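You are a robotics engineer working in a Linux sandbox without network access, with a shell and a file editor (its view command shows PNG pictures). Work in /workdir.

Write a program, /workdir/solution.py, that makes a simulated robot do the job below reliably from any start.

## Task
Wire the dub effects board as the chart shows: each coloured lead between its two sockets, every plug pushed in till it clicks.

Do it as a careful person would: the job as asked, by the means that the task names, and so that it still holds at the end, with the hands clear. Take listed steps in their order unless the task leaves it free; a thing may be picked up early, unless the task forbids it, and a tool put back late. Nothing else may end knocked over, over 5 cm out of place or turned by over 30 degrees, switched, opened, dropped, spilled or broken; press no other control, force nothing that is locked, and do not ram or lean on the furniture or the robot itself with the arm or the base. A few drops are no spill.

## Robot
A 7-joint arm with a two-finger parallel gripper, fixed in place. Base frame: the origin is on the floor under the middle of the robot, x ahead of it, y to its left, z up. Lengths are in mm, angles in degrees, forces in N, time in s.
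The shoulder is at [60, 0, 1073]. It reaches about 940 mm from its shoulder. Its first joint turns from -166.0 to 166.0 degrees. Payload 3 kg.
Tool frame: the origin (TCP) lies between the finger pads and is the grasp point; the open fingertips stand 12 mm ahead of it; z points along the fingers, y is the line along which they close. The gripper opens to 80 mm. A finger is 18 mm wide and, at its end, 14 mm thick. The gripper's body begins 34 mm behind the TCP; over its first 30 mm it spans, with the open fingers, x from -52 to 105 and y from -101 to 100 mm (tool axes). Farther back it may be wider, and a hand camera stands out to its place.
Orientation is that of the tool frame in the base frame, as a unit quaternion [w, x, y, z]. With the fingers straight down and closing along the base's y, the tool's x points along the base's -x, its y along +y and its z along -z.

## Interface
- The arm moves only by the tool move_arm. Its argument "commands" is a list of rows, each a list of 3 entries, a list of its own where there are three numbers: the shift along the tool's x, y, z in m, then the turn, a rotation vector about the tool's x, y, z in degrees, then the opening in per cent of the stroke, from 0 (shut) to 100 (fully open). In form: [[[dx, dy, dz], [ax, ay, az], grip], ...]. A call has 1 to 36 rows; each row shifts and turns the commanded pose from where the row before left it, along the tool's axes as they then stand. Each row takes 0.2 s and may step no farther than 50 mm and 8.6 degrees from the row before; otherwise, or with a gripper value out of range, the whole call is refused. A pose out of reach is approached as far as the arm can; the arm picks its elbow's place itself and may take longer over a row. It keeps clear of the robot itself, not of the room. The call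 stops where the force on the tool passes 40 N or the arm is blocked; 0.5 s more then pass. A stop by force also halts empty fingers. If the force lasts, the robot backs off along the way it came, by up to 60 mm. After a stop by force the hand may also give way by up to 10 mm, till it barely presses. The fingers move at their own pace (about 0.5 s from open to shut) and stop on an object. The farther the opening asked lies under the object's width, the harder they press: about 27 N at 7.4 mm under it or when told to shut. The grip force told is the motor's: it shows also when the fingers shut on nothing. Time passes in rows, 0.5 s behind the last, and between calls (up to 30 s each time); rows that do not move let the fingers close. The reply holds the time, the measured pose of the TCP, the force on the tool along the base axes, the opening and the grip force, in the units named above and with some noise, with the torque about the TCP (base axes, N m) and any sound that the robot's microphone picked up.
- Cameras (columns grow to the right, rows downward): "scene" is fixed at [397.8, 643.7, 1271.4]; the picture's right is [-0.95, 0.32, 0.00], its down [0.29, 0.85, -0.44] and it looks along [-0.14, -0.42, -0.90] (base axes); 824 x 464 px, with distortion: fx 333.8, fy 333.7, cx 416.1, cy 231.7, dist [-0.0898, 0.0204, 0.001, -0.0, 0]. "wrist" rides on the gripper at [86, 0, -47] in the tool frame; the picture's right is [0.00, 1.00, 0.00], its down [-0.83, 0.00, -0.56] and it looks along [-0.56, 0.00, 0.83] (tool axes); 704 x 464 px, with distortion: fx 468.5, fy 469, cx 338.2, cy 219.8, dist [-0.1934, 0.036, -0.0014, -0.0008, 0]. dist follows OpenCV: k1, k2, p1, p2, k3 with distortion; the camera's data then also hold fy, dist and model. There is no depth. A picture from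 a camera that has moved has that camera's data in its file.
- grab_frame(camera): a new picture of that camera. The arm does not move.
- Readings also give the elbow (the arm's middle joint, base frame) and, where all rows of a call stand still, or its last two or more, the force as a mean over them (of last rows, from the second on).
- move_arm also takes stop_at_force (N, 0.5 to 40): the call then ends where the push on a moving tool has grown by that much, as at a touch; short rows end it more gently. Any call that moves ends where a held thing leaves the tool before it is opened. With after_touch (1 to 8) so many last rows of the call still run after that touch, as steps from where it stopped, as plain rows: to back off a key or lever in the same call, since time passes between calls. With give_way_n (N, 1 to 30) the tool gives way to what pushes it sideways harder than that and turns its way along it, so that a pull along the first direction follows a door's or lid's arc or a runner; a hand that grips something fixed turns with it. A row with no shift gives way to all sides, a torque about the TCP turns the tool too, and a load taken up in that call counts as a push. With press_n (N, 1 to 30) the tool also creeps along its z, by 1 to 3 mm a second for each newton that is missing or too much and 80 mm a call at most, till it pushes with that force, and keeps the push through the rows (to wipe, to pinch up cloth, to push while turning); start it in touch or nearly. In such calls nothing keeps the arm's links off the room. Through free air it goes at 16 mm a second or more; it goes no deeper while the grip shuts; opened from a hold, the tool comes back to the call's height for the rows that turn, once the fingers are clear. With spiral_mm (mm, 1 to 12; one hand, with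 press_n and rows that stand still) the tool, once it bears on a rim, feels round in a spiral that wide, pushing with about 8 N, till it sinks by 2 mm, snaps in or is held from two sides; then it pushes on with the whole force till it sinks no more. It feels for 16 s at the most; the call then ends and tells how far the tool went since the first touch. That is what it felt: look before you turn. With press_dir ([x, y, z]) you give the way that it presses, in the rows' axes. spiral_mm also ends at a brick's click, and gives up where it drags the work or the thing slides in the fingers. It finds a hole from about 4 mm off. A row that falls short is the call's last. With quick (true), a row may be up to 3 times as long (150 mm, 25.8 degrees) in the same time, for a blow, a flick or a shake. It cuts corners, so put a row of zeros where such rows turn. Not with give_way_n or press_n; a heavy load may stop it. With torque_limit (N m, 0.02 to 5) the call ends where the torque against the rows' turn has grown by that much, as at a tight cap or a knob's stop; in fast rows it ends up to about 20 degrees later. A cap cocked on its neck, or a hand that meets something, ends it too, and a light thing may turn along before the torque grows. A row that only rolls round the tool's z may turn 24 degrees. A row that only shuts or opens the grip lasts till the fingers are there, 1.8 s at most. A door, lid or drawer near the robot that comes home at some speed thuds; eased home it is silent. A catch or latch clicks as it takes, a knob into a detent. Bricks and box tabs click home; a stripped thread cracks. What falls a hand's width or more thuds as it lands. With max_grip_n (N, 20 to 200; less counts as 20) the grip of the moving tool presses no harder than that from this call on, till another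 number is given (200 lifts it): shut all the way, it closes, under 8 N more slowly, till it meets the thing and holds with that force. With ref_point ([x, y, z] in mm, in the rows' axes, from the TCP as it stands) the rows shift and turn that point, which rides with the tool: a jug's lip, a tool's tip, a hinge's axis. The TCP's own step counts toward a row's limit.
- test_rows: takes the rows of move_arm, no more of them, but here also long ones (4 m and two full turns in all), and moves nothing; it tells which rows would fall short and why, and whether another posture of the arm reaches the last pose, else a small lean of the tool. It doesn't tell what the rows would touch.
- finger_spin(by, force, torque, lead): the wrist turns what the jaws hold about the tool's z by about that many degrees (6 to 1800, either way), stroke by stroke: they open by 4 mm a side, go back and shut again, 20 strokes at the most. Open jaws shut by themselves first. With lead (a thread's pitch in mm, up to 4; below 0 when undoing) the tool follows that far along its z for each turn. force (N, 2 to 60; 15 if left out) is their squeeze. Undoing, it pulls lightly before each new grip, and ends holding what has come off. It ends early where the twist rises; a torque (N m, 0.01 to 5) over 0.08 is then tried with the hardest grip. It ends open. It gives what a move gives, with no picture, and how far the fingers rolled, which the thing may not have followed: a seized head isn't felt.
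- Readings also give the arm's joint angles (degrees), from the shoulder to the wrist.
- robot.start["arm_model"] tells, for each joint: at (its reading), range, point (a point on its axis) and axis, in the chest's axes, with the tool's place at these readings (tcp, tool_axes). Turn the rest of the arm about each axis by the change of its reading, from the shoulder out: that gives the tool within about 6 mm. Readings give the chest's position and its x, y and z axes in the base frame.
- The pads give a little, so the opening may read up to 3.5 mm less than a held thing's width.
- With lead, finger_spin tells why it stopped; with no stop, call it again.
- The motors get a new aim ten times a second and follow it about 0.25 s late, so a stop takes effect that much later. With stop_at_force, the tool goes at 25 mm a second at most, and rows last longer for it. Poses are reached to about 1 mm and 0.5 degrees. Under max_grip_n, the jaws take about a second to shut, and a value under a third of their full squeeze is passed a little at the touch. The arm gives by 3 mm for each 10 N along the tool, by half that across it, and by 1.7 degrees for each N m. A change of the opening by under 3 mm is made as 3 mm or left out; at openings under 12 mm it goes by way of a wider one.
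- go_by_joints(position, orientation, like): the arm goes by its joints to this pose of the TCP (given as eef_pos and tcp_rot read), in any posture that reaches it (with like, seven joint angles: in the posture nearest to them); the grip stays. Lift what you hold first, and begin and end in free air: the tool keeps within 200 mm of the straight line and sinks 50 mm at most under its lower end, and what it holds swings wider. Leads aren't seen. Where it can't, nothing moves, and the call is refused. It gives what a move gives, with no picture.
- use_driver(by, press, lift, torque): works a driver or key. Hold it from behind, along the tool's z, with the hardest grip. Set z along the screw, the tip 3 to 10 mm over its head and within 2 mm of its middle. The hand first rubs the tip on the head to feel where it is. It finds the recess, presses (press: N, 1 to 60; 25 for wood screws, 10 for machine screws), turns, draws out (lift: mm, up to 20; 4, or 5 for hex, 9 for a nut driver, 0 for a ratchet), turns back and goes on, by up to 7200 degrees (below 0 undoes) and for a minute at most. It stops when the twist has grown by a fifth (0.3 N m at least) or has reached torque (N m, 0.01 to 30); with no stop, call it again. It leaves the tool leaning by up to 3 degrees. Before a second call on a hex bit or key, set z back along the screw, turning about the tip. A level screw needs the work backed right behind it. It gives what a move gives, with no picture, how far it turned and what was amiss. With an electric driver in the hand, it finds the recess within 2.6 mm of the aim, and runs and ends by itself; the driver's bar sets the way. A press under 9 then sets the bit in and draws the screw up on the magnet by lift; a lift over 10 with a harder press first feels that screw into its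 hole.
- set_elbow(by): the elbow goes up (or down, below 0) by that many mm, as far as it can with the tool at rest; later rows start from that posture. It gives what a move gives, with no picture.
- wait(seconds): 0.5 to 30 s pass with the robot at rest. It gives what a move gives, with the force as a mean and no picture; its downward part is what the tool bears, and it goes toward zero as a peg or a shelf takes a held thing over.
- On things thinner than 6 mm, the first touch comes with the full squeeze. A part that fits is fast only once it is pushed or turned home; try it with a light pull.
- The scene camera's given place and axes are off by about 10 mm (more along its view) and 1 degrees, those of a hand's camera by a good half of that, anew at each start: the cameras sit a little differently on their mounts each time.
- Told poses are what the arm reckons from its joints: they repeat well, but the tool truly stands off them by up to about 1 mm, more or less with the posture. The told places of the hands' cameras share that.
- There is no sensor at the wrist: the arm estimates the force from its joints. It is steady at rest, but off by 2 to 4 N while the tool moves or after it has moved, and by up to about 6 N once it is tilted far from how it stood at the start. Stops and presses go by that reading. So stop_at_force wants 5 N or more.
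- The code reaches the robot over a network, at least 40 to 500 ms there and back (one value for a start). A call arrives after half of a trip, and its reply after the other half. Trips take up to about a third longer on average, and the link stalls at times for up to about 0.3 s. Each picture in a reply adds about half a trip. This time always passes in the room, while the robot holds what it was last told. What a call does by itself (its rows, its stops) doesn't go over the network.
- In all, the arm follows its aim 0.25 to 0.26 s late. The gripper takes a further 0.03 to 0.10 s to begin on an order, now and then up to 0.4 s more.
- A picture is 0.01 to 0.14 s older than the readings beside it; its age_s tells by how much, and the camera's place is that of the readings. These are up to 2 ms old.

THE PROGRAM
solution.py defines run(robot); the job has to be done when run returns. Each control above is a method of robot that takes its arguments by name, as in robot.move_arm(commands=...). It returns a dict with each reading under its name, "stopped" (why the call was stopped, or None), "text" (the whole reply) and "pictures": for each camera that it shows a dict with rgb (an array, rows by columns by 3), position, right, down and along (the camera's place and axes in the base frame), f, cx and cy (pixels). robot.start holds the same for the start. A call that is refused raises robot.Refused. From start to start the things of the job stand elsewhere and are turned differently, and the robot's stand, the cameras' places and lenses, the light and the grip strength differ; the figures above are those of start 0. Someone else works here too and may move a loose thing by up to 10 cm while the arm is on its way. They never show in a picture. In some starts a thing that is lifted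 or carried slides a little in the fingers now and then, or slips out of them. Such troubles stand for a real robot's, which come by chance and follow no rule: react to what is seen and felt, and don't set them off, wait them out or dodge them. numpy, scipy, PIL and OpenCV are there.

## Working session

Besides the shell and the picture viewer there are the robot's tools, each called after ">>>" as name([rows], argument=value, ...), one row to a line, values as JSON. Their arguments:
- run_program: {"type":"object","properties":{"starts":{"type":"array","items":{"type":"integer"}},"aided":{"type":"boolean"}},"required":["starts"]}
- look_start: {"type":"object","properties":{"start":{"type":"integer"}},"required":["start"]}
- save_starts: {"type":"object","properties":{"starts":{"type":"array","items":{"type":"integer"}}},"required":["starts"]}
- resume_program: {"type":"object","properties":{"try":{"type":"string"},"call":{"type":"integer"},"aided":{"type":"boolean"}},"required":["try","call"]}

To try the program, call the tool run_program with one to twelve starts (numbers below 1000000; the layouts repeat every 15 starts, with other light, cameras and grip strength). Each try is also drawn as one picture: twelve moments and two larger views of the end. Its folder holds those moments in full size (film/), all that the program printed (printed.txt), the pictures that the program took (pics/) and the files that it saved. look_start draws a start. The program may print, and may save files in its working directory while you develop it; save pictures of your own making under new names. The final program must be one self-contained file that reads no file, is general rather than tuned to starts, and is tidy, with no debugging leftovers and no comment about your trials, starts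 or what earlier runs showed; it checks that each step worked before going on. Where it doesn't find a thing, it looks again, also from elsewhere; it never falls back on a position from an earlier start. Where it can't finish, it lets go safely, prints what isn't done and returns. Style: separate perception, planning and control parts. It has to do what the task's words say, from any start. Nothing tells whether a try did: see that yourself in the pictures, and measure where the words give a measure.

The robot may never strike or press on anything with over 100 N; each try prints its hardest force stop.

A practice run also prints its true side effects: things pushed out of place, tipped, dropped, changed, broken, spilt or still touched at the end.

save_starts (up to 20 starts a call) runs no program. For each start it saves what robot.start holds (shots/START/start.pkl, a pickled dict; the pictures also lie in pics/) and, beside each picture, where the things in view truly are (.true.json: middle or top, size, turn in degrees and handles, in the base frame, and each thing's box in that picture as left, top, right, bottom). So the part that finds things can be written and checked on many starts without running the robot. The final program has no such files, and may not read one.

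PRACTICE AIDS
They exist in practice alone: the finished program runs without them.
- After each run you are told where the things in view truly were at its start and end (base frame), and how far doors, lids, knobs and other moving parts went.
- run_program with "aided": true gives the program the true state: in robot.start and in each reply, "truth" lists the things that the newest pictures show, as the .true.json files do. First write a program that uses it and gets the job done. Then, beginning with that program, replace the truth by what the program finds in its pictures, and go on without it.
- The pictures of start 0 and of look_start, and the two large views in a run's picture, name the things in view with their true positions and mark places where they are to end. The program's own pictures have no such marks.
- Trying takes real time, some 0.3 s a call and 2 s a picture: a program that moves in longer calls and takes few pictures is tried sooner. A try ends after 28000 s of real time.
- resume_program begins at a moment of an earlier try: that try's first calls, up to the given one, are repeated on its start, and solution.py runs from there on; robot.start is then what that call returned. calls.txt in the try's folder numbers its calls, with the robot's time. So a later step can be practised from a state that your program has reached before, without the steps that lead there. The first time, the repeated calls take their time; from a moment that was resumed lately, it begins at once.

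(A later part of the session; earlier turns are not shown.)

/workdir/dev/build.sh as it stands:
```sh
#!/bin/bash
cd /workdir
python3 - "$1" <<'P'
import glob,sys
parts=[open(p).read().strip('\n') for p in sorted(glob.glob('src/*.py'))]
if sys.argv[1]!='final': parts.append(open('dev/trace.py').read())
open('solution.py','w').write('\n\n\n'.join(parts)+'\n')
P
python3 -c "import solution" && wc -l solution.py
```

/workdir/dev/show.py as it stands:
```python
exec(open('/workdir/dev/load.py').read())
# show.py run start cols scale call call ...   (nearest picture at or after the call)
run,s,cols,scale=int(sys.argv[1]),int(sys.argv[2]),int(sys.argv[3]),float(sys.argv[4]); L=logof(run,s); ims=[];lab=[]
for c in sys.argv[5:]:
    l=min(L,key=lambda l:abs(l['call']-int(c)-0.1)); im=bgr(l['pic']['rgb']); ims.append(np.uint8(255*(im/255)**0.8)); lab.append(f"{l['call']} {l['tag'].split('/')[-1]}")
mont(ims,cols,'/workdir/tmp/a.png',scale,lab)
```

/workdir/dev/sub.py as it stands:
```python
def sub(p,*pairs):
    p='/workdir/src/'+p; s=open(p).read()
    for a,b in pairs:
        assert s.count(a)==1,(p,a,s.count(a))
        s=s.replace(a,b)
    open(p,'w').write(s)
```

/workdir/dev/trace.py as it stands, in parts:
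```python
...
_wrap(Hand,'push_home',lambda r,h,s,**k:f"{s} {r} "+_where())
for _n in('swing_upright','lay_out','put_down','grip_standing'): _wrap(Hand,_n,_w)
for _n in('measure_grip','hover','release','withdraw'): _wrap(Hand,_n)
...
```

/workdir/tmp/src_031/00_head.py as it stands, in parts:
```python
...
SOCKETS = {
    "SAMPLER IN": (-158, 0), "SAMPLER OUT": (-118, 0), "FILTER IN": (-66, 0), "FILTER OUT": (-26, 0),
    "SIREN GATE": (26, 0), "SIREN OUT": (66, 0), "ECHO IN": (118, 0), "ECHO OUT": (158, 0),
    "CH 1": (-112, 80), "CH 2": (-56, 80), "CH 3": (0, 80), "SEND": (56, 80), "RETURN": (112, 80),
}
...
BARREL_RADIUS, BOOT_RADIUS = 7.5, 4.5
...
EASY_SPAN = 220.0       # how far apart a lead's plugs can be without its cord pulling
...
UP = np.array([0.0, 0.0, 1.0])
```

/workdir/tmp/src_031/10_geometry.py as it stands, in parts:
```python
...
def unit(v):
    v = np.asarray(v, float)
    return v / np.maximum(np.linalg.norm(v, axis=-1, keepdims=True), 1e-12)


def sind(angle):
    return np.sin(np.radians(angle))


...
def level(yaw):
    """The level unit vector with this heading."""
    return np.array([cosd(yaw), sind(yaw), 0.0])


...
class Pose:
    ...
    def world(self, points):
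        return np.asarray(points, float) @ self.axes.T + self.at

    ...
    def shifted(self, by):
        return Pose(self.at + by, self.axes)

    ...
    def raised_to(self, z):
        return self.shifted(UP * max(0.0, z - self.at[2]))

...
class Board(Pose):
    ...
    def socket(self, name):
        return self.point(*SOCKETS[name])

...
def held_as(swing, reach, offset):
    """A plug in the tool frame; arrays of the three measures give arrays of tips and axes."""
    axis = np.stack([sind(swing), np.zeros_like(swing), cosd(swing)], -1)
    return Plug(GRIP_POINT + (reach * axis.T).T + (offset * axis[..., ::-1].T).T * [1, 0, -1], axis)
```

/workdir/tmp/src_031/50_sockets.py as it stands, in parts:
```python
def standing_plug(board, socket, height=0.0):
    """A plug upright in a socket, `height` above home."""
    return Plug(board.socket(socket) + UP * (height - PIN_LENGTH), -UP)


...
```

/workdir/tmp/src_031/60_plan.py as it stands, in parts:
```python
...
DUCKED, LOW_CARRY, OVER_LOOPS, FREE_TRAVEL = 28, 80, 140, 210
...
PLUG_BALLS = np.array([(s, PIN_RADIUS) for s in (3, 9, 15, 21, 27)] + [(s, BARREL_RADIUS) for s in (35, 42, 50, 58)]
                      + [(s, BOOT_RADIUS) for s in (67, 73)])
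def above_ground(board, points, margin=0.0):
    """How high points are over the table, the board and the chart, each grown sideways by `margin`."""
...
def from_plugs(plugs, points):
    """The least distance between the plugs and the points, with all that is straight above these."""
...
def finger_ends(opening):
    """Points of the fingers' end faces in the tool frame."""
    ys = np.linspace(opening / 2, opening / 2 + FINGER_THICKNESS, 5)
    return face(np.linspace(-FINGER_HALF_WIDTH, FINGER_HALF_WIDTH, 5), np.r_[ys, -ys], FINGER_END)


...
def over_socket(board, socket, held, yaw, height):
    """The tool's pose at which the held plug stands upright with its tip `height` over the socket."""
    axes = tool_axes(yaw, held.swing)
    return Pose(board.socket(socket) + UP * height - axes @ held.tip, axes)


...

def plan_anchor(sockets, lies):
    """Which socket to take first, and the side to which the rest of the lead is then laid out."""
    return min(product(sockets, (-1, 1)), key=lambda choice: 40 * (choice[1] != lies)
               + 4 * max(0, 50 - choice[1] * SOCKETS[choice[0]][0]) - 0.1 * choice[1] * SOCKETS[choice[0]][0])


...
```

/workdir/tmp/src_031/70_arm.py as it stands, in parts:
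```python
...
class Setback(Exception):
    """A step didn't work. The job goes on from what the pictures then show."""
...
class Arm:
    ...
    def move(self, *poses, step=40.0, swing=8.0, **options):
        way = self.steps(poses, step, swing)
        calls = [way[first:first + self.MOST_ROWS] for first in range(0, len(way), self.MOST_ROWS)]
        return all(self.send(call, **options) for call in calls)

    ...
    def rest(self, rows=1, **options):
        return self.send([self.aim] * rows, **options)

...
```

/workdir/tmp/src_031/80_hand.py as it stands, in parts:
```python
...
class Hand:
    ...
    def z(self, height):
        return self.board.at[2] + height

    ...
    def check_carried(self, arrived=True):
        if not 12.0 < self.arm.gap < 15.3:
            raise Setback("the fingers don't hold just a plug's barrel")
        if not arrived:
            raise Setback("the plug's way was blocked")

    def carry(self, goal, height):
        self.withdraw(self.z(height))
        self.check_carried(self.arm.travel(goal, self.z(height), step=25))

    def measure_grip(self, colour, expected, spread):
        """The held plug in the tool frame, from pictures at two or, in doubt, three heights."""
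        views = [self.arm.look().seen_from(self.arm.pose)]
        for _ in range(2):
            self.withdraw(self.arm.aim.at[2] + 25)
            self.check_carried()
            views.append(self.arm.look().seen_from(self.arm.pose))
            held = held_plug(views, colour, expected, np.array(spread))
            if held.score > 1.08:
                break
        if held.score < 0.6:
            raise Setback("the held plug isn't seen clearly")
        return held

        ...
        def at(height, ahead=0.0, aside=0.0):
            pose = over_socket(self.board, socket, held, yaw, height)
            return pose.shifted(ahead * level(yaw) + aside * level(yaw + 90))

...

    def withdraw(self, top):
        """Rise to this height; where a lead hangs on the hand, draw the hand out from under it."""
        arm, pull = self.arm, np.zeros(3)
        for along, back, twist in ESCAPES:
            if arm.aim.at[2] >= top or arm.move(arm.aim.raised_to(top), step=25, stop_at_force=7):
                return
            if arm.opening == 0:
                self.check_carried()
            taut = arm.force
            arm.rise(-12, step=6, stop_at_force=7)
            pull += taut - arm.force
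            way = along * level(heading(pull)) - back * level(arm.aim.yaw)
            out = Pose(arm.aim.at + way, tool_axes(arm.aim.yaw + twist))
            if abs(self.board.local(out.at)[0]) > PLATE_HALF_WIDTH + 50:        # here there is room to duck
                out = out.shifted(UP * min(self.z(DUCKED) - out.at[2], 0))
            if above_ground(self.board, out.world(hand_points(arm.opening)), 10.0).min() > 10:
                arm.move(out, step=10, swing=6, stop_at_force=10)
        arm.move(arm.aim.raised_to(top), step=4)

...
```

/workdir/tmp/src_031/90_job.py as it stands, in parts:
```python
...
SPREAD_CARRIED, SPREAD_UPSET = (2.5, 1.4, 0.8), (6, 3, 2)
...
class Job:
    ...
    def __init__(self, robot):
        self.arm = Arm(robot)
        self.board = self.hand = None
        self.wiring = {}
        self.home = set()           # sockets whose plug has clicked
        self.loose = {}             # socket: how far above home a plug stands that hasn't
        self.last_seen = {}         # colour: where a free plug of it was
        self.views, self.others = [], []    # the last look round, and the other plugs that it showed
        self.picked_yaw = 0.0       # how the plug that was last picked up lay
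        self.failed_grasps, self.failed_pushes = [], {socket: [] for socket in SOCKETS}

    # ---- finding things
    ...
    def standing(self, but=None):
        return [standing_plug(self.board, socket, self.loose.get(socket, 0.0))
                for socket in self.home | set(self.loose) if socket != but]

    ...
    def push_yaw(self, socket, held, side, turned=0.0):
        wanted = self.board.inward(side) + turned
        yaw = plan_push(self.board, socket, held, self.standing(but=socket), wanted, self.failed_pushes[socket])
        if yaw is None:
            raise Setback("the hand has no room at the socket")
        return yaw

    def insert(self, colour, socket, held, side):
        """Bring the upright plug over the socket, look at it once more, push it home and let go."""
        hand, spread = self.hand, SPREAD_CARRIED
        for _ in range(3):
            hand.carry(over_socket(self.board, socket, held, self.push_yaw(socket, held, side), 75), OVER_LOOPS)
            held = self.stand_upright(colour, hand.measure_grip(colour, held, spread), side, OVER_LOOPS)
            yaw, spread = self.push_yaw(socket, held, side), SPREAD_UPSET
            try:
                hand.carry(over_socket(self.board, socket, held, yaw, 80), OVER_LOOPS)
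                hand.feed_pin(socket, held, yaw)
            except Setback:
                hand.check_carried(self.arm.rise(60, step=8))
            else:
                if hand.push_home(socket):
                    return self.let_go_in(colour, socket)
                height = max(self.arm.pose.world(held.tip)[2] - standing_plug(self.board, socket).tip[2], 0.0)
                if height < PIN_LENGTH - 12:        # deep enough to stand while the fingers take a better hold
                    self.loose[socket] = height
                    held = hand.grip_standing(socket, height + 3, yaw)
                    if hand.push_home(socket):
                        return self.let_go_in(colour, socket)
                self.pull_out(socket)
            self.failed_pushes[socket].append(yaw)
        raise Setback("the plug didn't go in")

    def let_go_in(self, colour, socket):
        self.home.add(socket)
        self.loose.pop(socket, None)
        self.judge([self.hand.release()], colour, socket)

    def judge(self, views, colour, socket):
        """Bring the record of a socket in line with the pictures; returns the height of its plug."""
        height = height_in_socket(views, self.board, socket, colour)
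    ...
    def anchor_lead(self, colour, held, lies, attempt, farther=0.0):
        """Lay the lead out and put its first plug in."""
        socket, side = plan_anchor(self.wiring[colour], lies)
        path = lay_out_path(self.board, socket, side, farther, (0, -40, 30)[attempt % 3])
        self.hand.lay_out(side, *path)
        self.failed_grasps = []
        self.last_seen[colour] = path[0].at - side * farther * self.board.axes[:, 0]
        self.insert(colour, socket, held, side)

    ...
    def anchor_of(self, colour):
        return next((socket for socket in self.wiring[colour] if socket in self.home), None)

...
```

View /workdir/tmp/a.png

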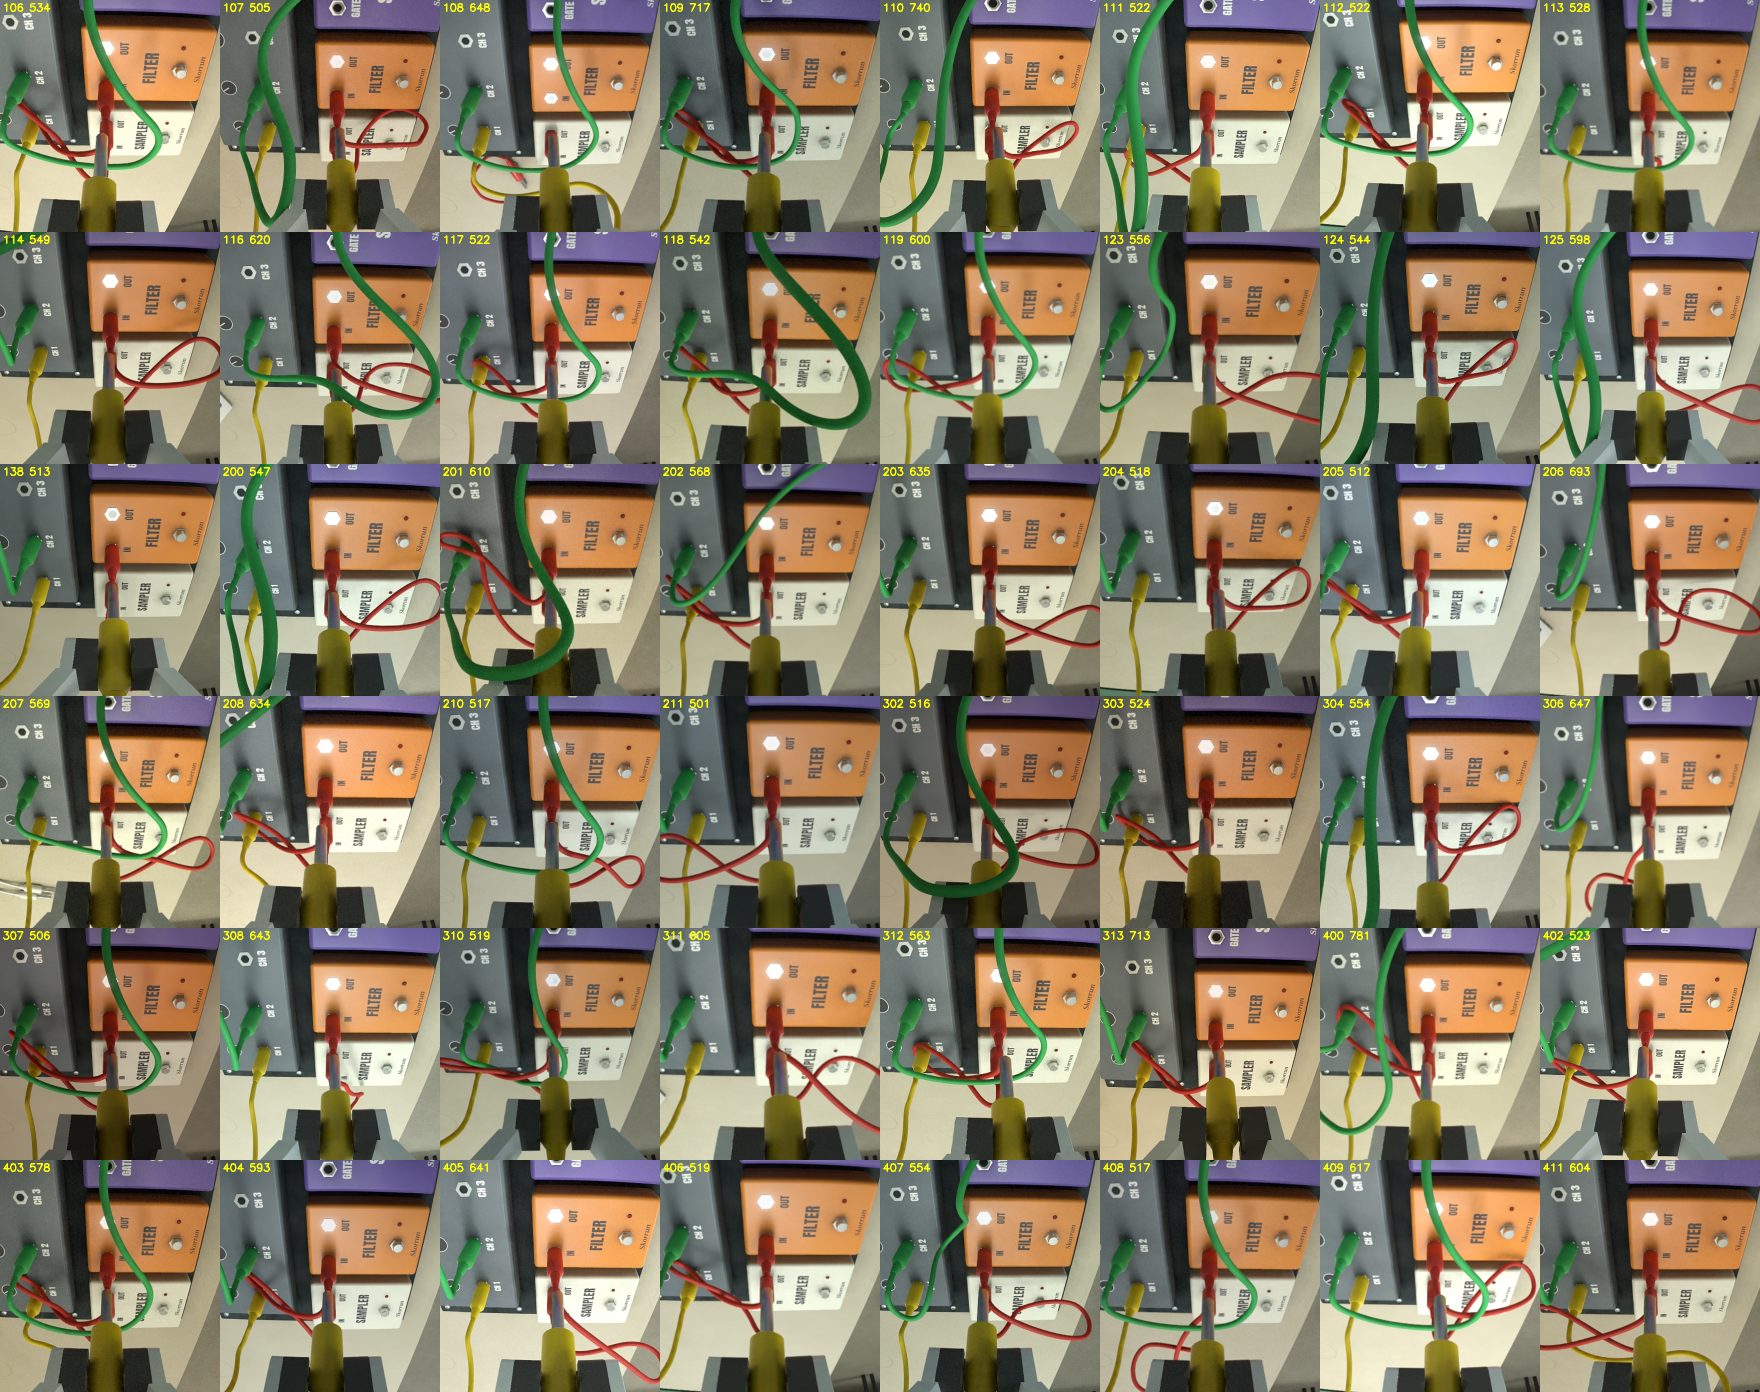

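```bash
cd /workdir && python3 - <<'P'
import sys
sys.path.insert(0,'dev')
from sub import sub
sub('60_plan.py',
('''def plan_anchor(sockets, lies):''',
'''def headroom(board, anchor, point):
    """How high over a point a plug can be carried while its lead's other plug is in the anchor socket."""
    span = np.linalg.norm((point - board.socket(anchor))[:2])
    return float(np.clip(DUCKED + np.sqrt(max((EASY_SPAN - 15) ** 2 - span ** 2, 0)), OVER_LOOPS, FREE_TRAVEL))


def plan_carry(board, anchor, start, socket, standing):
    """The heights at which to set out and to arrive, such that the pin doesn't catch another lead's loop."""
    goal = board.socket(socket)
    if anchor is None or from_plugs(standing, np.linspace([*start[:2], goal[2]], goal, 8)) > 80:
        return OVER_LOOPS, OVER_LOOPS
    return min(headroom(board, anchor, start), headroom(board, anchor, goal)), headroom(board, anchor, goal)


def plan_brush(board, start, held, standing, before):
    """A level stroke on which the held plug meets nothing solid, unlike the strokes `before` it."""
    plug, hand = start.world(held.at(PLUG_BALLS[:, 0])), start.world(finger_ends(2 * BARREL_RADIUS))
    options = [(np.inf, 0, np.zeros(3))]
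    for angle, length in product(range(0, 360, 30), (55, 40)):
        stroke = length * level(board.yaw + angle)
        plug_way, hand_way = (np.concatenate(np.linspace(part, part + stroke, 8)) for part in (plug, hand))
        if (from_plugs(standing, plug_way) > BARREL_RADIUS + 4 and from_plugs(standing, hand_way) > 1
                and above_ground(board, plug_way, BARREL_RADIUS).min() > 1):
            repeats = sum(np.exp(2 * unit(stroke) @ unit(other)) for other in before)
            options.append((repeats - abs(sind(angle)) - length / 20, len(options), stroke))
    return min(options)[2]


def plan_anchor(sockets, lies):'''))
sub('80_hand.py',
('''    def measure_grip(self''',
'''    def carry_over(self, goal, first, last):
        """Carry the plug along a slope between two heights, and from there straight down to the goal."""
        self.carry(goal.raised_to(self.z(last)), first)
        self.check_carried(self.arm.move(goal, step=25))

    def measure_grip(self'''),
('''    def withdraw(self, top):''',
'''    def brush(self, start, stroke):
        """Push a cord that lies at a socket aside with the held plug's pin, far enough for it to stay there."""
        arm = self.arm
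        arm.move(start.shifted(12 * UP), step=8, stop_at_force=8)
        arm.move(start, step=2, stop_at_force=7)
        arm.move(arm.aim.shifted(stroke), step=3, stop_at_force=7)
        arm.rest(8)
        self.check_carried()

    def withdraw(self, top):'''))
sub('90_job.py',
('''        self.failed_grasps, self.failed_pushes = [], {socket: [] for socket in SOCKETS}
''','''        self.failed_grasps = []
        self.failed_pushes, self.strokes = {socket: [] for socket in SOCKETS}, {socket: [] for socket in SOCKETS}
'''),
('''        hand, spread = self.hand, SPREAD_CARRIED
        for _ in range(3):
            hand.carry(over_socket(self.board, socket, held, self.push_yaw(socket, held, side), 75), OVER_LOOPS)
''','''        hand, spread, anchor = self.hand, SPREAD_CARRIED, self.anchor_of(colour)
        for _ in range(3):
            heights = plan_carry(self.board, anchor, self.arm.aim.at, socket, self.standing(but=anchor))
            hand.carry_over(over_socket(self.board, socket, held, self.push_yaw(socket, held, side), 75), *heights)
'''),
('''            self.failed_pushes[socket].append(yaw)
        raise Setback("the plug didn't go in")
''','''            self.failed_pushes[socket].append(yaw)
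            self.clear_socket(socket, held, yaw)
        raise Setback("the plug didn't go in")

    def clear_socket(self, socket, held, yaw):
        """A cord beside the pin gets under the barrel and keeps the plug from going home, so brush it away."""
        start = over_socket(self.board, socket, held, yaw, 5)
        self.strokes[socket].append(plan_brush(self.board, start, held, self.standing(), self.strokes[socket]))
        self.hand.brush(start, self.strokes[socket][-1])
'''))
P
sed -i "s/for _n in('swing_upright',/_wrap(globals(),'plan_carry',lambda r,*a:f'{r[0]:.0f} {r[1]:.0f}' if r[1]>140 else None); _wrap(Hand,'brush',lambda r,h,s,k:f'{k@h.board.axes} '+_where())\nfor _n in('swing_upright',/" dev/trace.py; dev/build.sh; cat dev/resume.sh; cat > tmp/t73.py <<'P'
exec(open('/workdir/dev/load.py').read())
b=Board([400,400,770],-45)
for sock,home in (('FILTER OUT',['SAMPLER OUT','FILTER IN','CH 1','CH 2','SIREN OUT','ECHO IN','ECHO OUT','SEND','RETURN']),('SIREN OUT',['SAMPLER OUT','FILTER IN','CH 2','ECHO IN','ECHO OUT','SEND','RETURN']),('CH 1',['SAMPLER OUT','FILTER IN','CH 2','SIREN OUT']),('FILTER IN',['SAMPLER OUT','FILTER OUT'])):
    st=[standing_plug(b,s) for s in home]; before=[]
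    for k in range(7):
        held=held_as(2,48,-3); before.append(plan_brush(b,over_socket(b,sock,held,b.yaw,5),held,st,before))
    print(sock,[tuple(np.round(x@b.axes)[:2].astype(int).tolist()) for x in before])
P
python3 tmp/t73.py
```

```text
1976 solution.py
#!/bin/bash
# resume.sh RUN START 'python statements using j' : builds a solution that goes on from a logged state
cd /workdir; cat src/*.py dev/trace.py > solution.py
python3 - "$1" "$2" "$3" >> solution.py <<'P'
import sys
exec(open('/workdir/dev/load.py').read())
b,m,tc=camof(int(sys.argv[1]),int(sys.argv[2]))
print(f'''
def _do(j):
    j.board=Board({list(map(float,b.at))},{b.yaw}); j.hand=Hand(j.arm,j.board); j.arm.mount=np.array({list(map(float,m))}); j.arm.table_colour=np.array({list(map(float,tc))})
    j.wiring=dict(red=["SAMPLER OUT","FILTER IN"],yellow=["FILTER OUT","CH 1"],green=["SIREN OUT","CH 2"],white=["ECHO OUT","RETURN"],blue=["ECHO IN","SEND"])
    ALL={{s for p in j.wiring.values() for s in p}}; _G['r'].state.setdefault('time',0); _G['colour']='red'
    {sys.argv[3]}
Job.do=_do; _CAP=9999
''')
P
python3 -c "import solution"
FILTER OUT [(0, 55), (0, -55), (55, 0), (-28, 48), (-27, -48), (48, -28), (28, 48)]
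SIREN OUT [(0, 55), (0, -55), (-55, 0), (35, 20), (35, -20), (-48, 27), (-27, -48)]
CH 1 [(0, 55), (28, -48), (-48, -27), (35, 20), (-48, 27), (-27, -48), (35, -20)]
FILTER IN [(0, 55), (0, -55), (-48, 27), (28, -48), (-48, -27), (28, 48), (-48, 27)]
```

```bash
cd /workdir && dev/resume.sh 31 410 'j.home=ALL-{"FILTER OUT"}; j.arm.opening=0.0; _G["colour"]="yellow"; j.attempt("yellow",j.insert,"FILTER OUT",held_as(5,51.2,-4.6),-1); j.inspect()'
```

```text
(no output)
```

>>> resume_program(try="031_start410", call=510)

```text
start 410: the program ran to its end; ended at 1151 s after 148 calls; force stops 0; side effects: none; picture: runs/032_start410/film.png
truly, at the start (base frame, mm): green patch lead middle [250.0, 745.0, 733.0]; green plug middle [134.0, 725.0, 737.0], turned -70.0 degrees; green plug middle [148.0, 688.0, 737.0], turned -70.0 degrees; white patch lead middle [191.0, 599.0, 733.0]; white plug middle [94.0, 533.0, 737.0], turned -46.0 degrees; white plug middle [122.0, 504.0, 737.0], turned -46.0 degrees; red patch lead middle [306.0, 509.0, 733.0]; red plug middle [203.0, 457.0, 737.0], turned -56.0 degrees; red plug middle [225.0, 424.0, 737.0], turned -56.0 degrees; blue patch lead middle [637.0, 168.0, 733.0]; blue plug middle [530.0, 121.0, 737.0], turned -56.0 degrees; blue plug middle [553.0, 88.0, 737.0], turned -56.0 degrees; yellow patch lead middle [717.0, 137.0, 733.0]; yellow plug middle [661.0, 33.0, 737.0], turned -18.0 degrees; yellow plug middle [699.0, 21.0, 737.0], turned -18.0 degrees
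truly, at the end (base frame, mm): green patch lead middle [425.0, 346.0, 816.0]; green plug middle [486.0, 280.0, 779.0], turned 3.0 degrees; green plug middle [457.0, 423.0, 779.0], turned 63.0 degrees; white patch lead middle [616.0, 251.0, 825.0]; white plug middle [576.0, 304.0, 779.0], turned 119.0 degrees; white plug middle [552.0, 215.0, 779.0], turned -119.0 degrees; red patch lead middle [383.0, 360.0, 808.0]; red plug middle [356.0, 410.0, 779.0], turned 30.0 degrees; red plug middle [393.0, 373.0, 779.0], turned 89.0 degrees; blue patch lead middle [577.0, 285.0, 803.0]; blue plug middle [536.0, 344.0, 779.0], turned 89.0 degrees; blue plug middle [523.0, 243.0, 779.0], turned -120.0 degrees; yellow patch lead middle [362.0, 413.0, 854.0]; yellow plug middle [421.0, 345.0, 779.0], turned 30.0 degrees; yellow plug middle [417.0, 462.0, 779.0], turned 30.0 degrees
All five leads are wired.
```

```bash
cd /workdir && cut -c1-130 runs/032_start410/notes.txt; python3 - <<'P'
import pickle,subprocess
L=pickle.load(open('runs/032_start410/log.pkl','rb'))
c=[str(l['call']) for l in L]
subprocess.run(['python3','dev/show.py','32','410','4','0.65']+c[:12])
P
```

```text
[0] plan_carry 171 196
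[6] held_plug sw6 reach51.3 grip(-4.6,6.2) tip[ 0.7  0.4 57.2] sc1.46 n2 
[11] feed_pin FILTER OUT yaw0 t941 at(-20,0,47) F(-1,1,3) gap14.1 q(29,20,12,137,4,24,-98)
[24] push_home FILTER OUT False t959 at(-20,0,27) F(2,4,6) gap14.1 q(25,23,16,137,-1,21,-94)
[27] grip_standing t963 at(-25,0,32) F(-2,0,1) gap14.1 q(33,22,10,136,-8,22,-85)
[36] push_home FILTER OUT False t978 at(-25,0,27) F(5,3,6) gap14.1 q(30,23,12,136,-14,21,-81)
[45] pull_out t987 at(-27,0,105) F(-1,1,-2) gap14.1 q(26,12,18,137,-7,32,-86)
[49] brush [-0. 55.  0.] t997 at(-25,55,63) F(-1,1,-1) gap14.1 q(30,24,13,126,-10,31,-84)
[49] plan_carry 196 196
[55] held_plug sw1 reach48.1 grip(-2.4,5.8) tip[-1.3  0.3 53.8] sc1.46 n2 
[60] feed_pin FILTER OUT yaw-30 t1019 at(-24,-1,43) F(0,3,1) gap14.1 q(29,21,13,137,-9,23,-56)
[74] push_home FILTER OUT False t1038 at(-25,-1,24) F(4,3,7) gap14.1 q(28,24,14,137,-13,19,-52)
[77] grip_standing t1042 at(-26,0,30) F(-1,2,-1) gap14.1 q(28,23,13,136,-14,22,-52)
[86] push_home FILTER OUT False t1058 at(-27,0,24) F(4,3,7) gap14.1 q(26,24,15,136,-18,21,-48)
[95] pull_out t1066 at(-28,1,102) F(0,1,-2) gap14.1 q(21,13,22,137,-9,32,-55)
[99] brush [ -0. -55.   0.] t1076 at(-27,-53,62) F(1,4,-1) gap14.1 q(21,12,21,147,-12,22,-53)
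[99] plan_carry 156 196
[105] held_plug sw2 reach46.2 grip(-1.3,5.7) tip[ 0.5  0.1 51.9] sc1.43 n2 
[110]    ! move_arm stopped in row 7: the force on the tool changed by as much as was aske  t1096 at(-24,2,50) F(-2,3,-1) gap14.1 
[112] feed_pin FILTER OUT yaw30 t1098 at(-26,1,42) F(-2,2,-1) gap14.1 q(22,22,19,135,-12,26,-114)
[127] push_home FILTER OUT False t1118 at(-27,-1,24) F(4,5,8) gap14.1 q(20,25,21,136,-18,21,-110)
[130] grip_standing t1122 at(-26,-1,32) F(1,2,-1) gap14.1 q(22,23,20,136,-20,23,-107)
[133]    ! move_arm  snap t1124 at(-26,0,28) F(-2,1,11) gap14.1 q(22,24,19,136,-20,22,-106)
[136] push_home FILTER OUT True t1127 at(-26,0,27) F(4,3,3) gap14.1 q(22,24,19,136,-21,22,-106)
[140] height_in_socket FILTER OUT -0.5
[147] inspect 10 {} [] 
[148] END t1151 at(-56,-58,255) F(0,2,1) gap80.0 q(14,-22,36,147,7,45,49) cpu10
```

View /workdir/tmp/a.png

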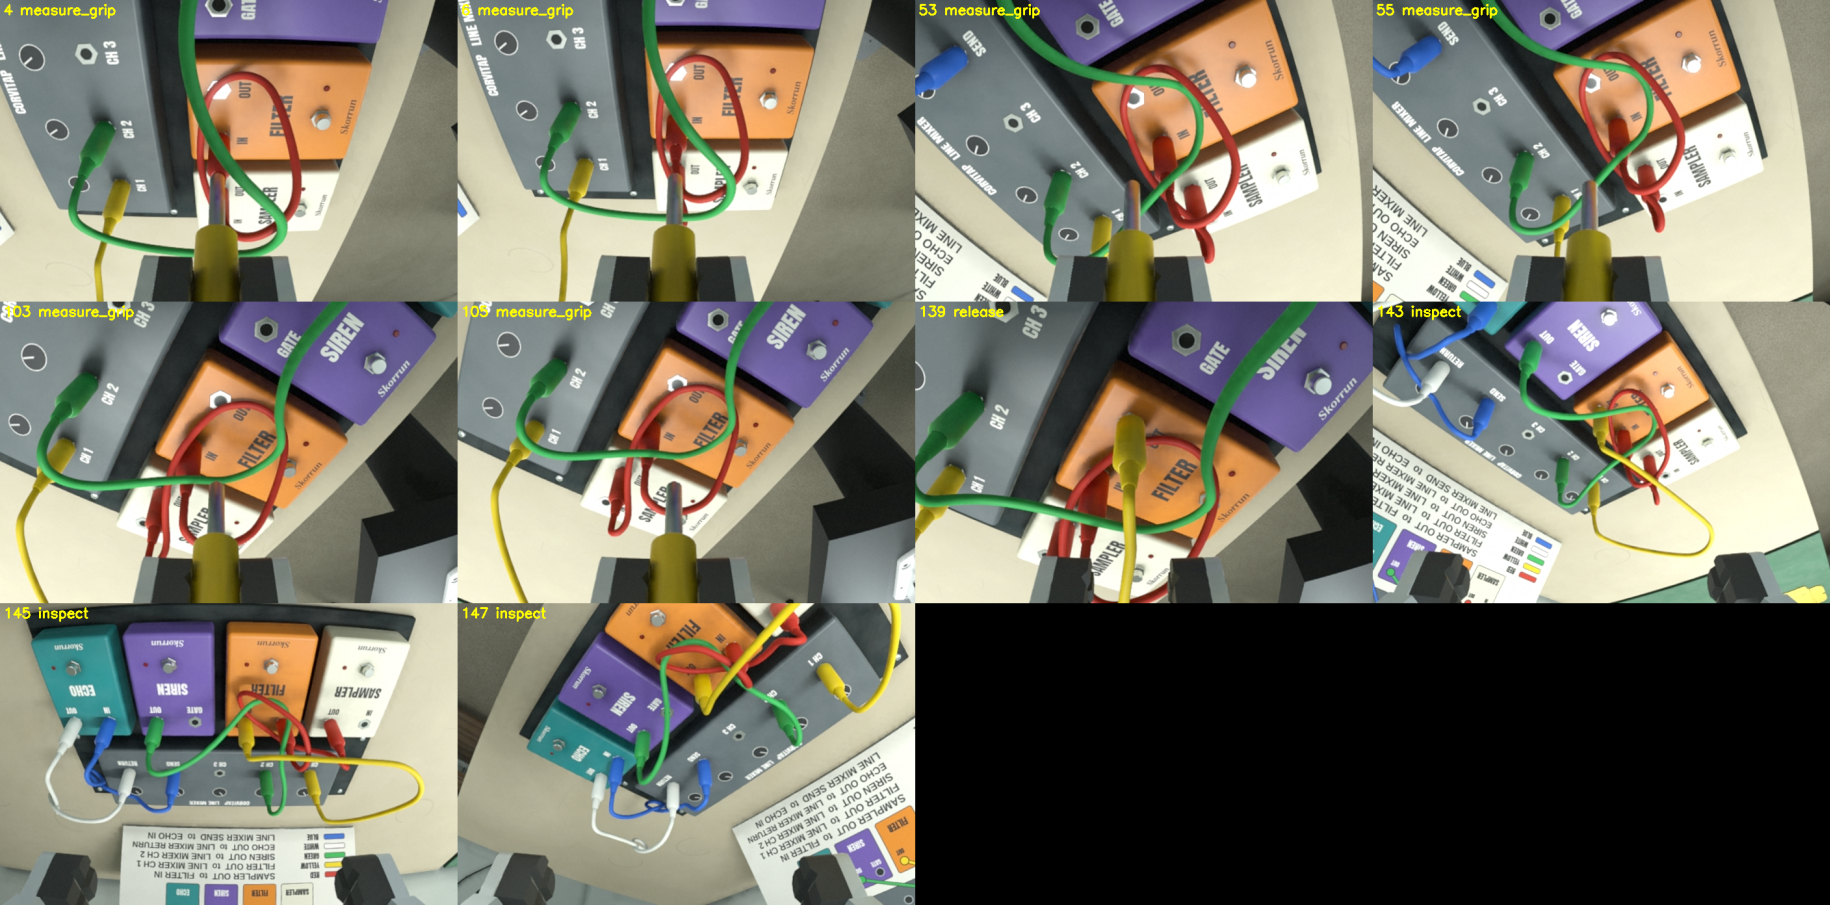

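```bash
cd /workdir && dev/build.sh && cp -r src tmp/src_033
```

```text
1976 solution.py
```

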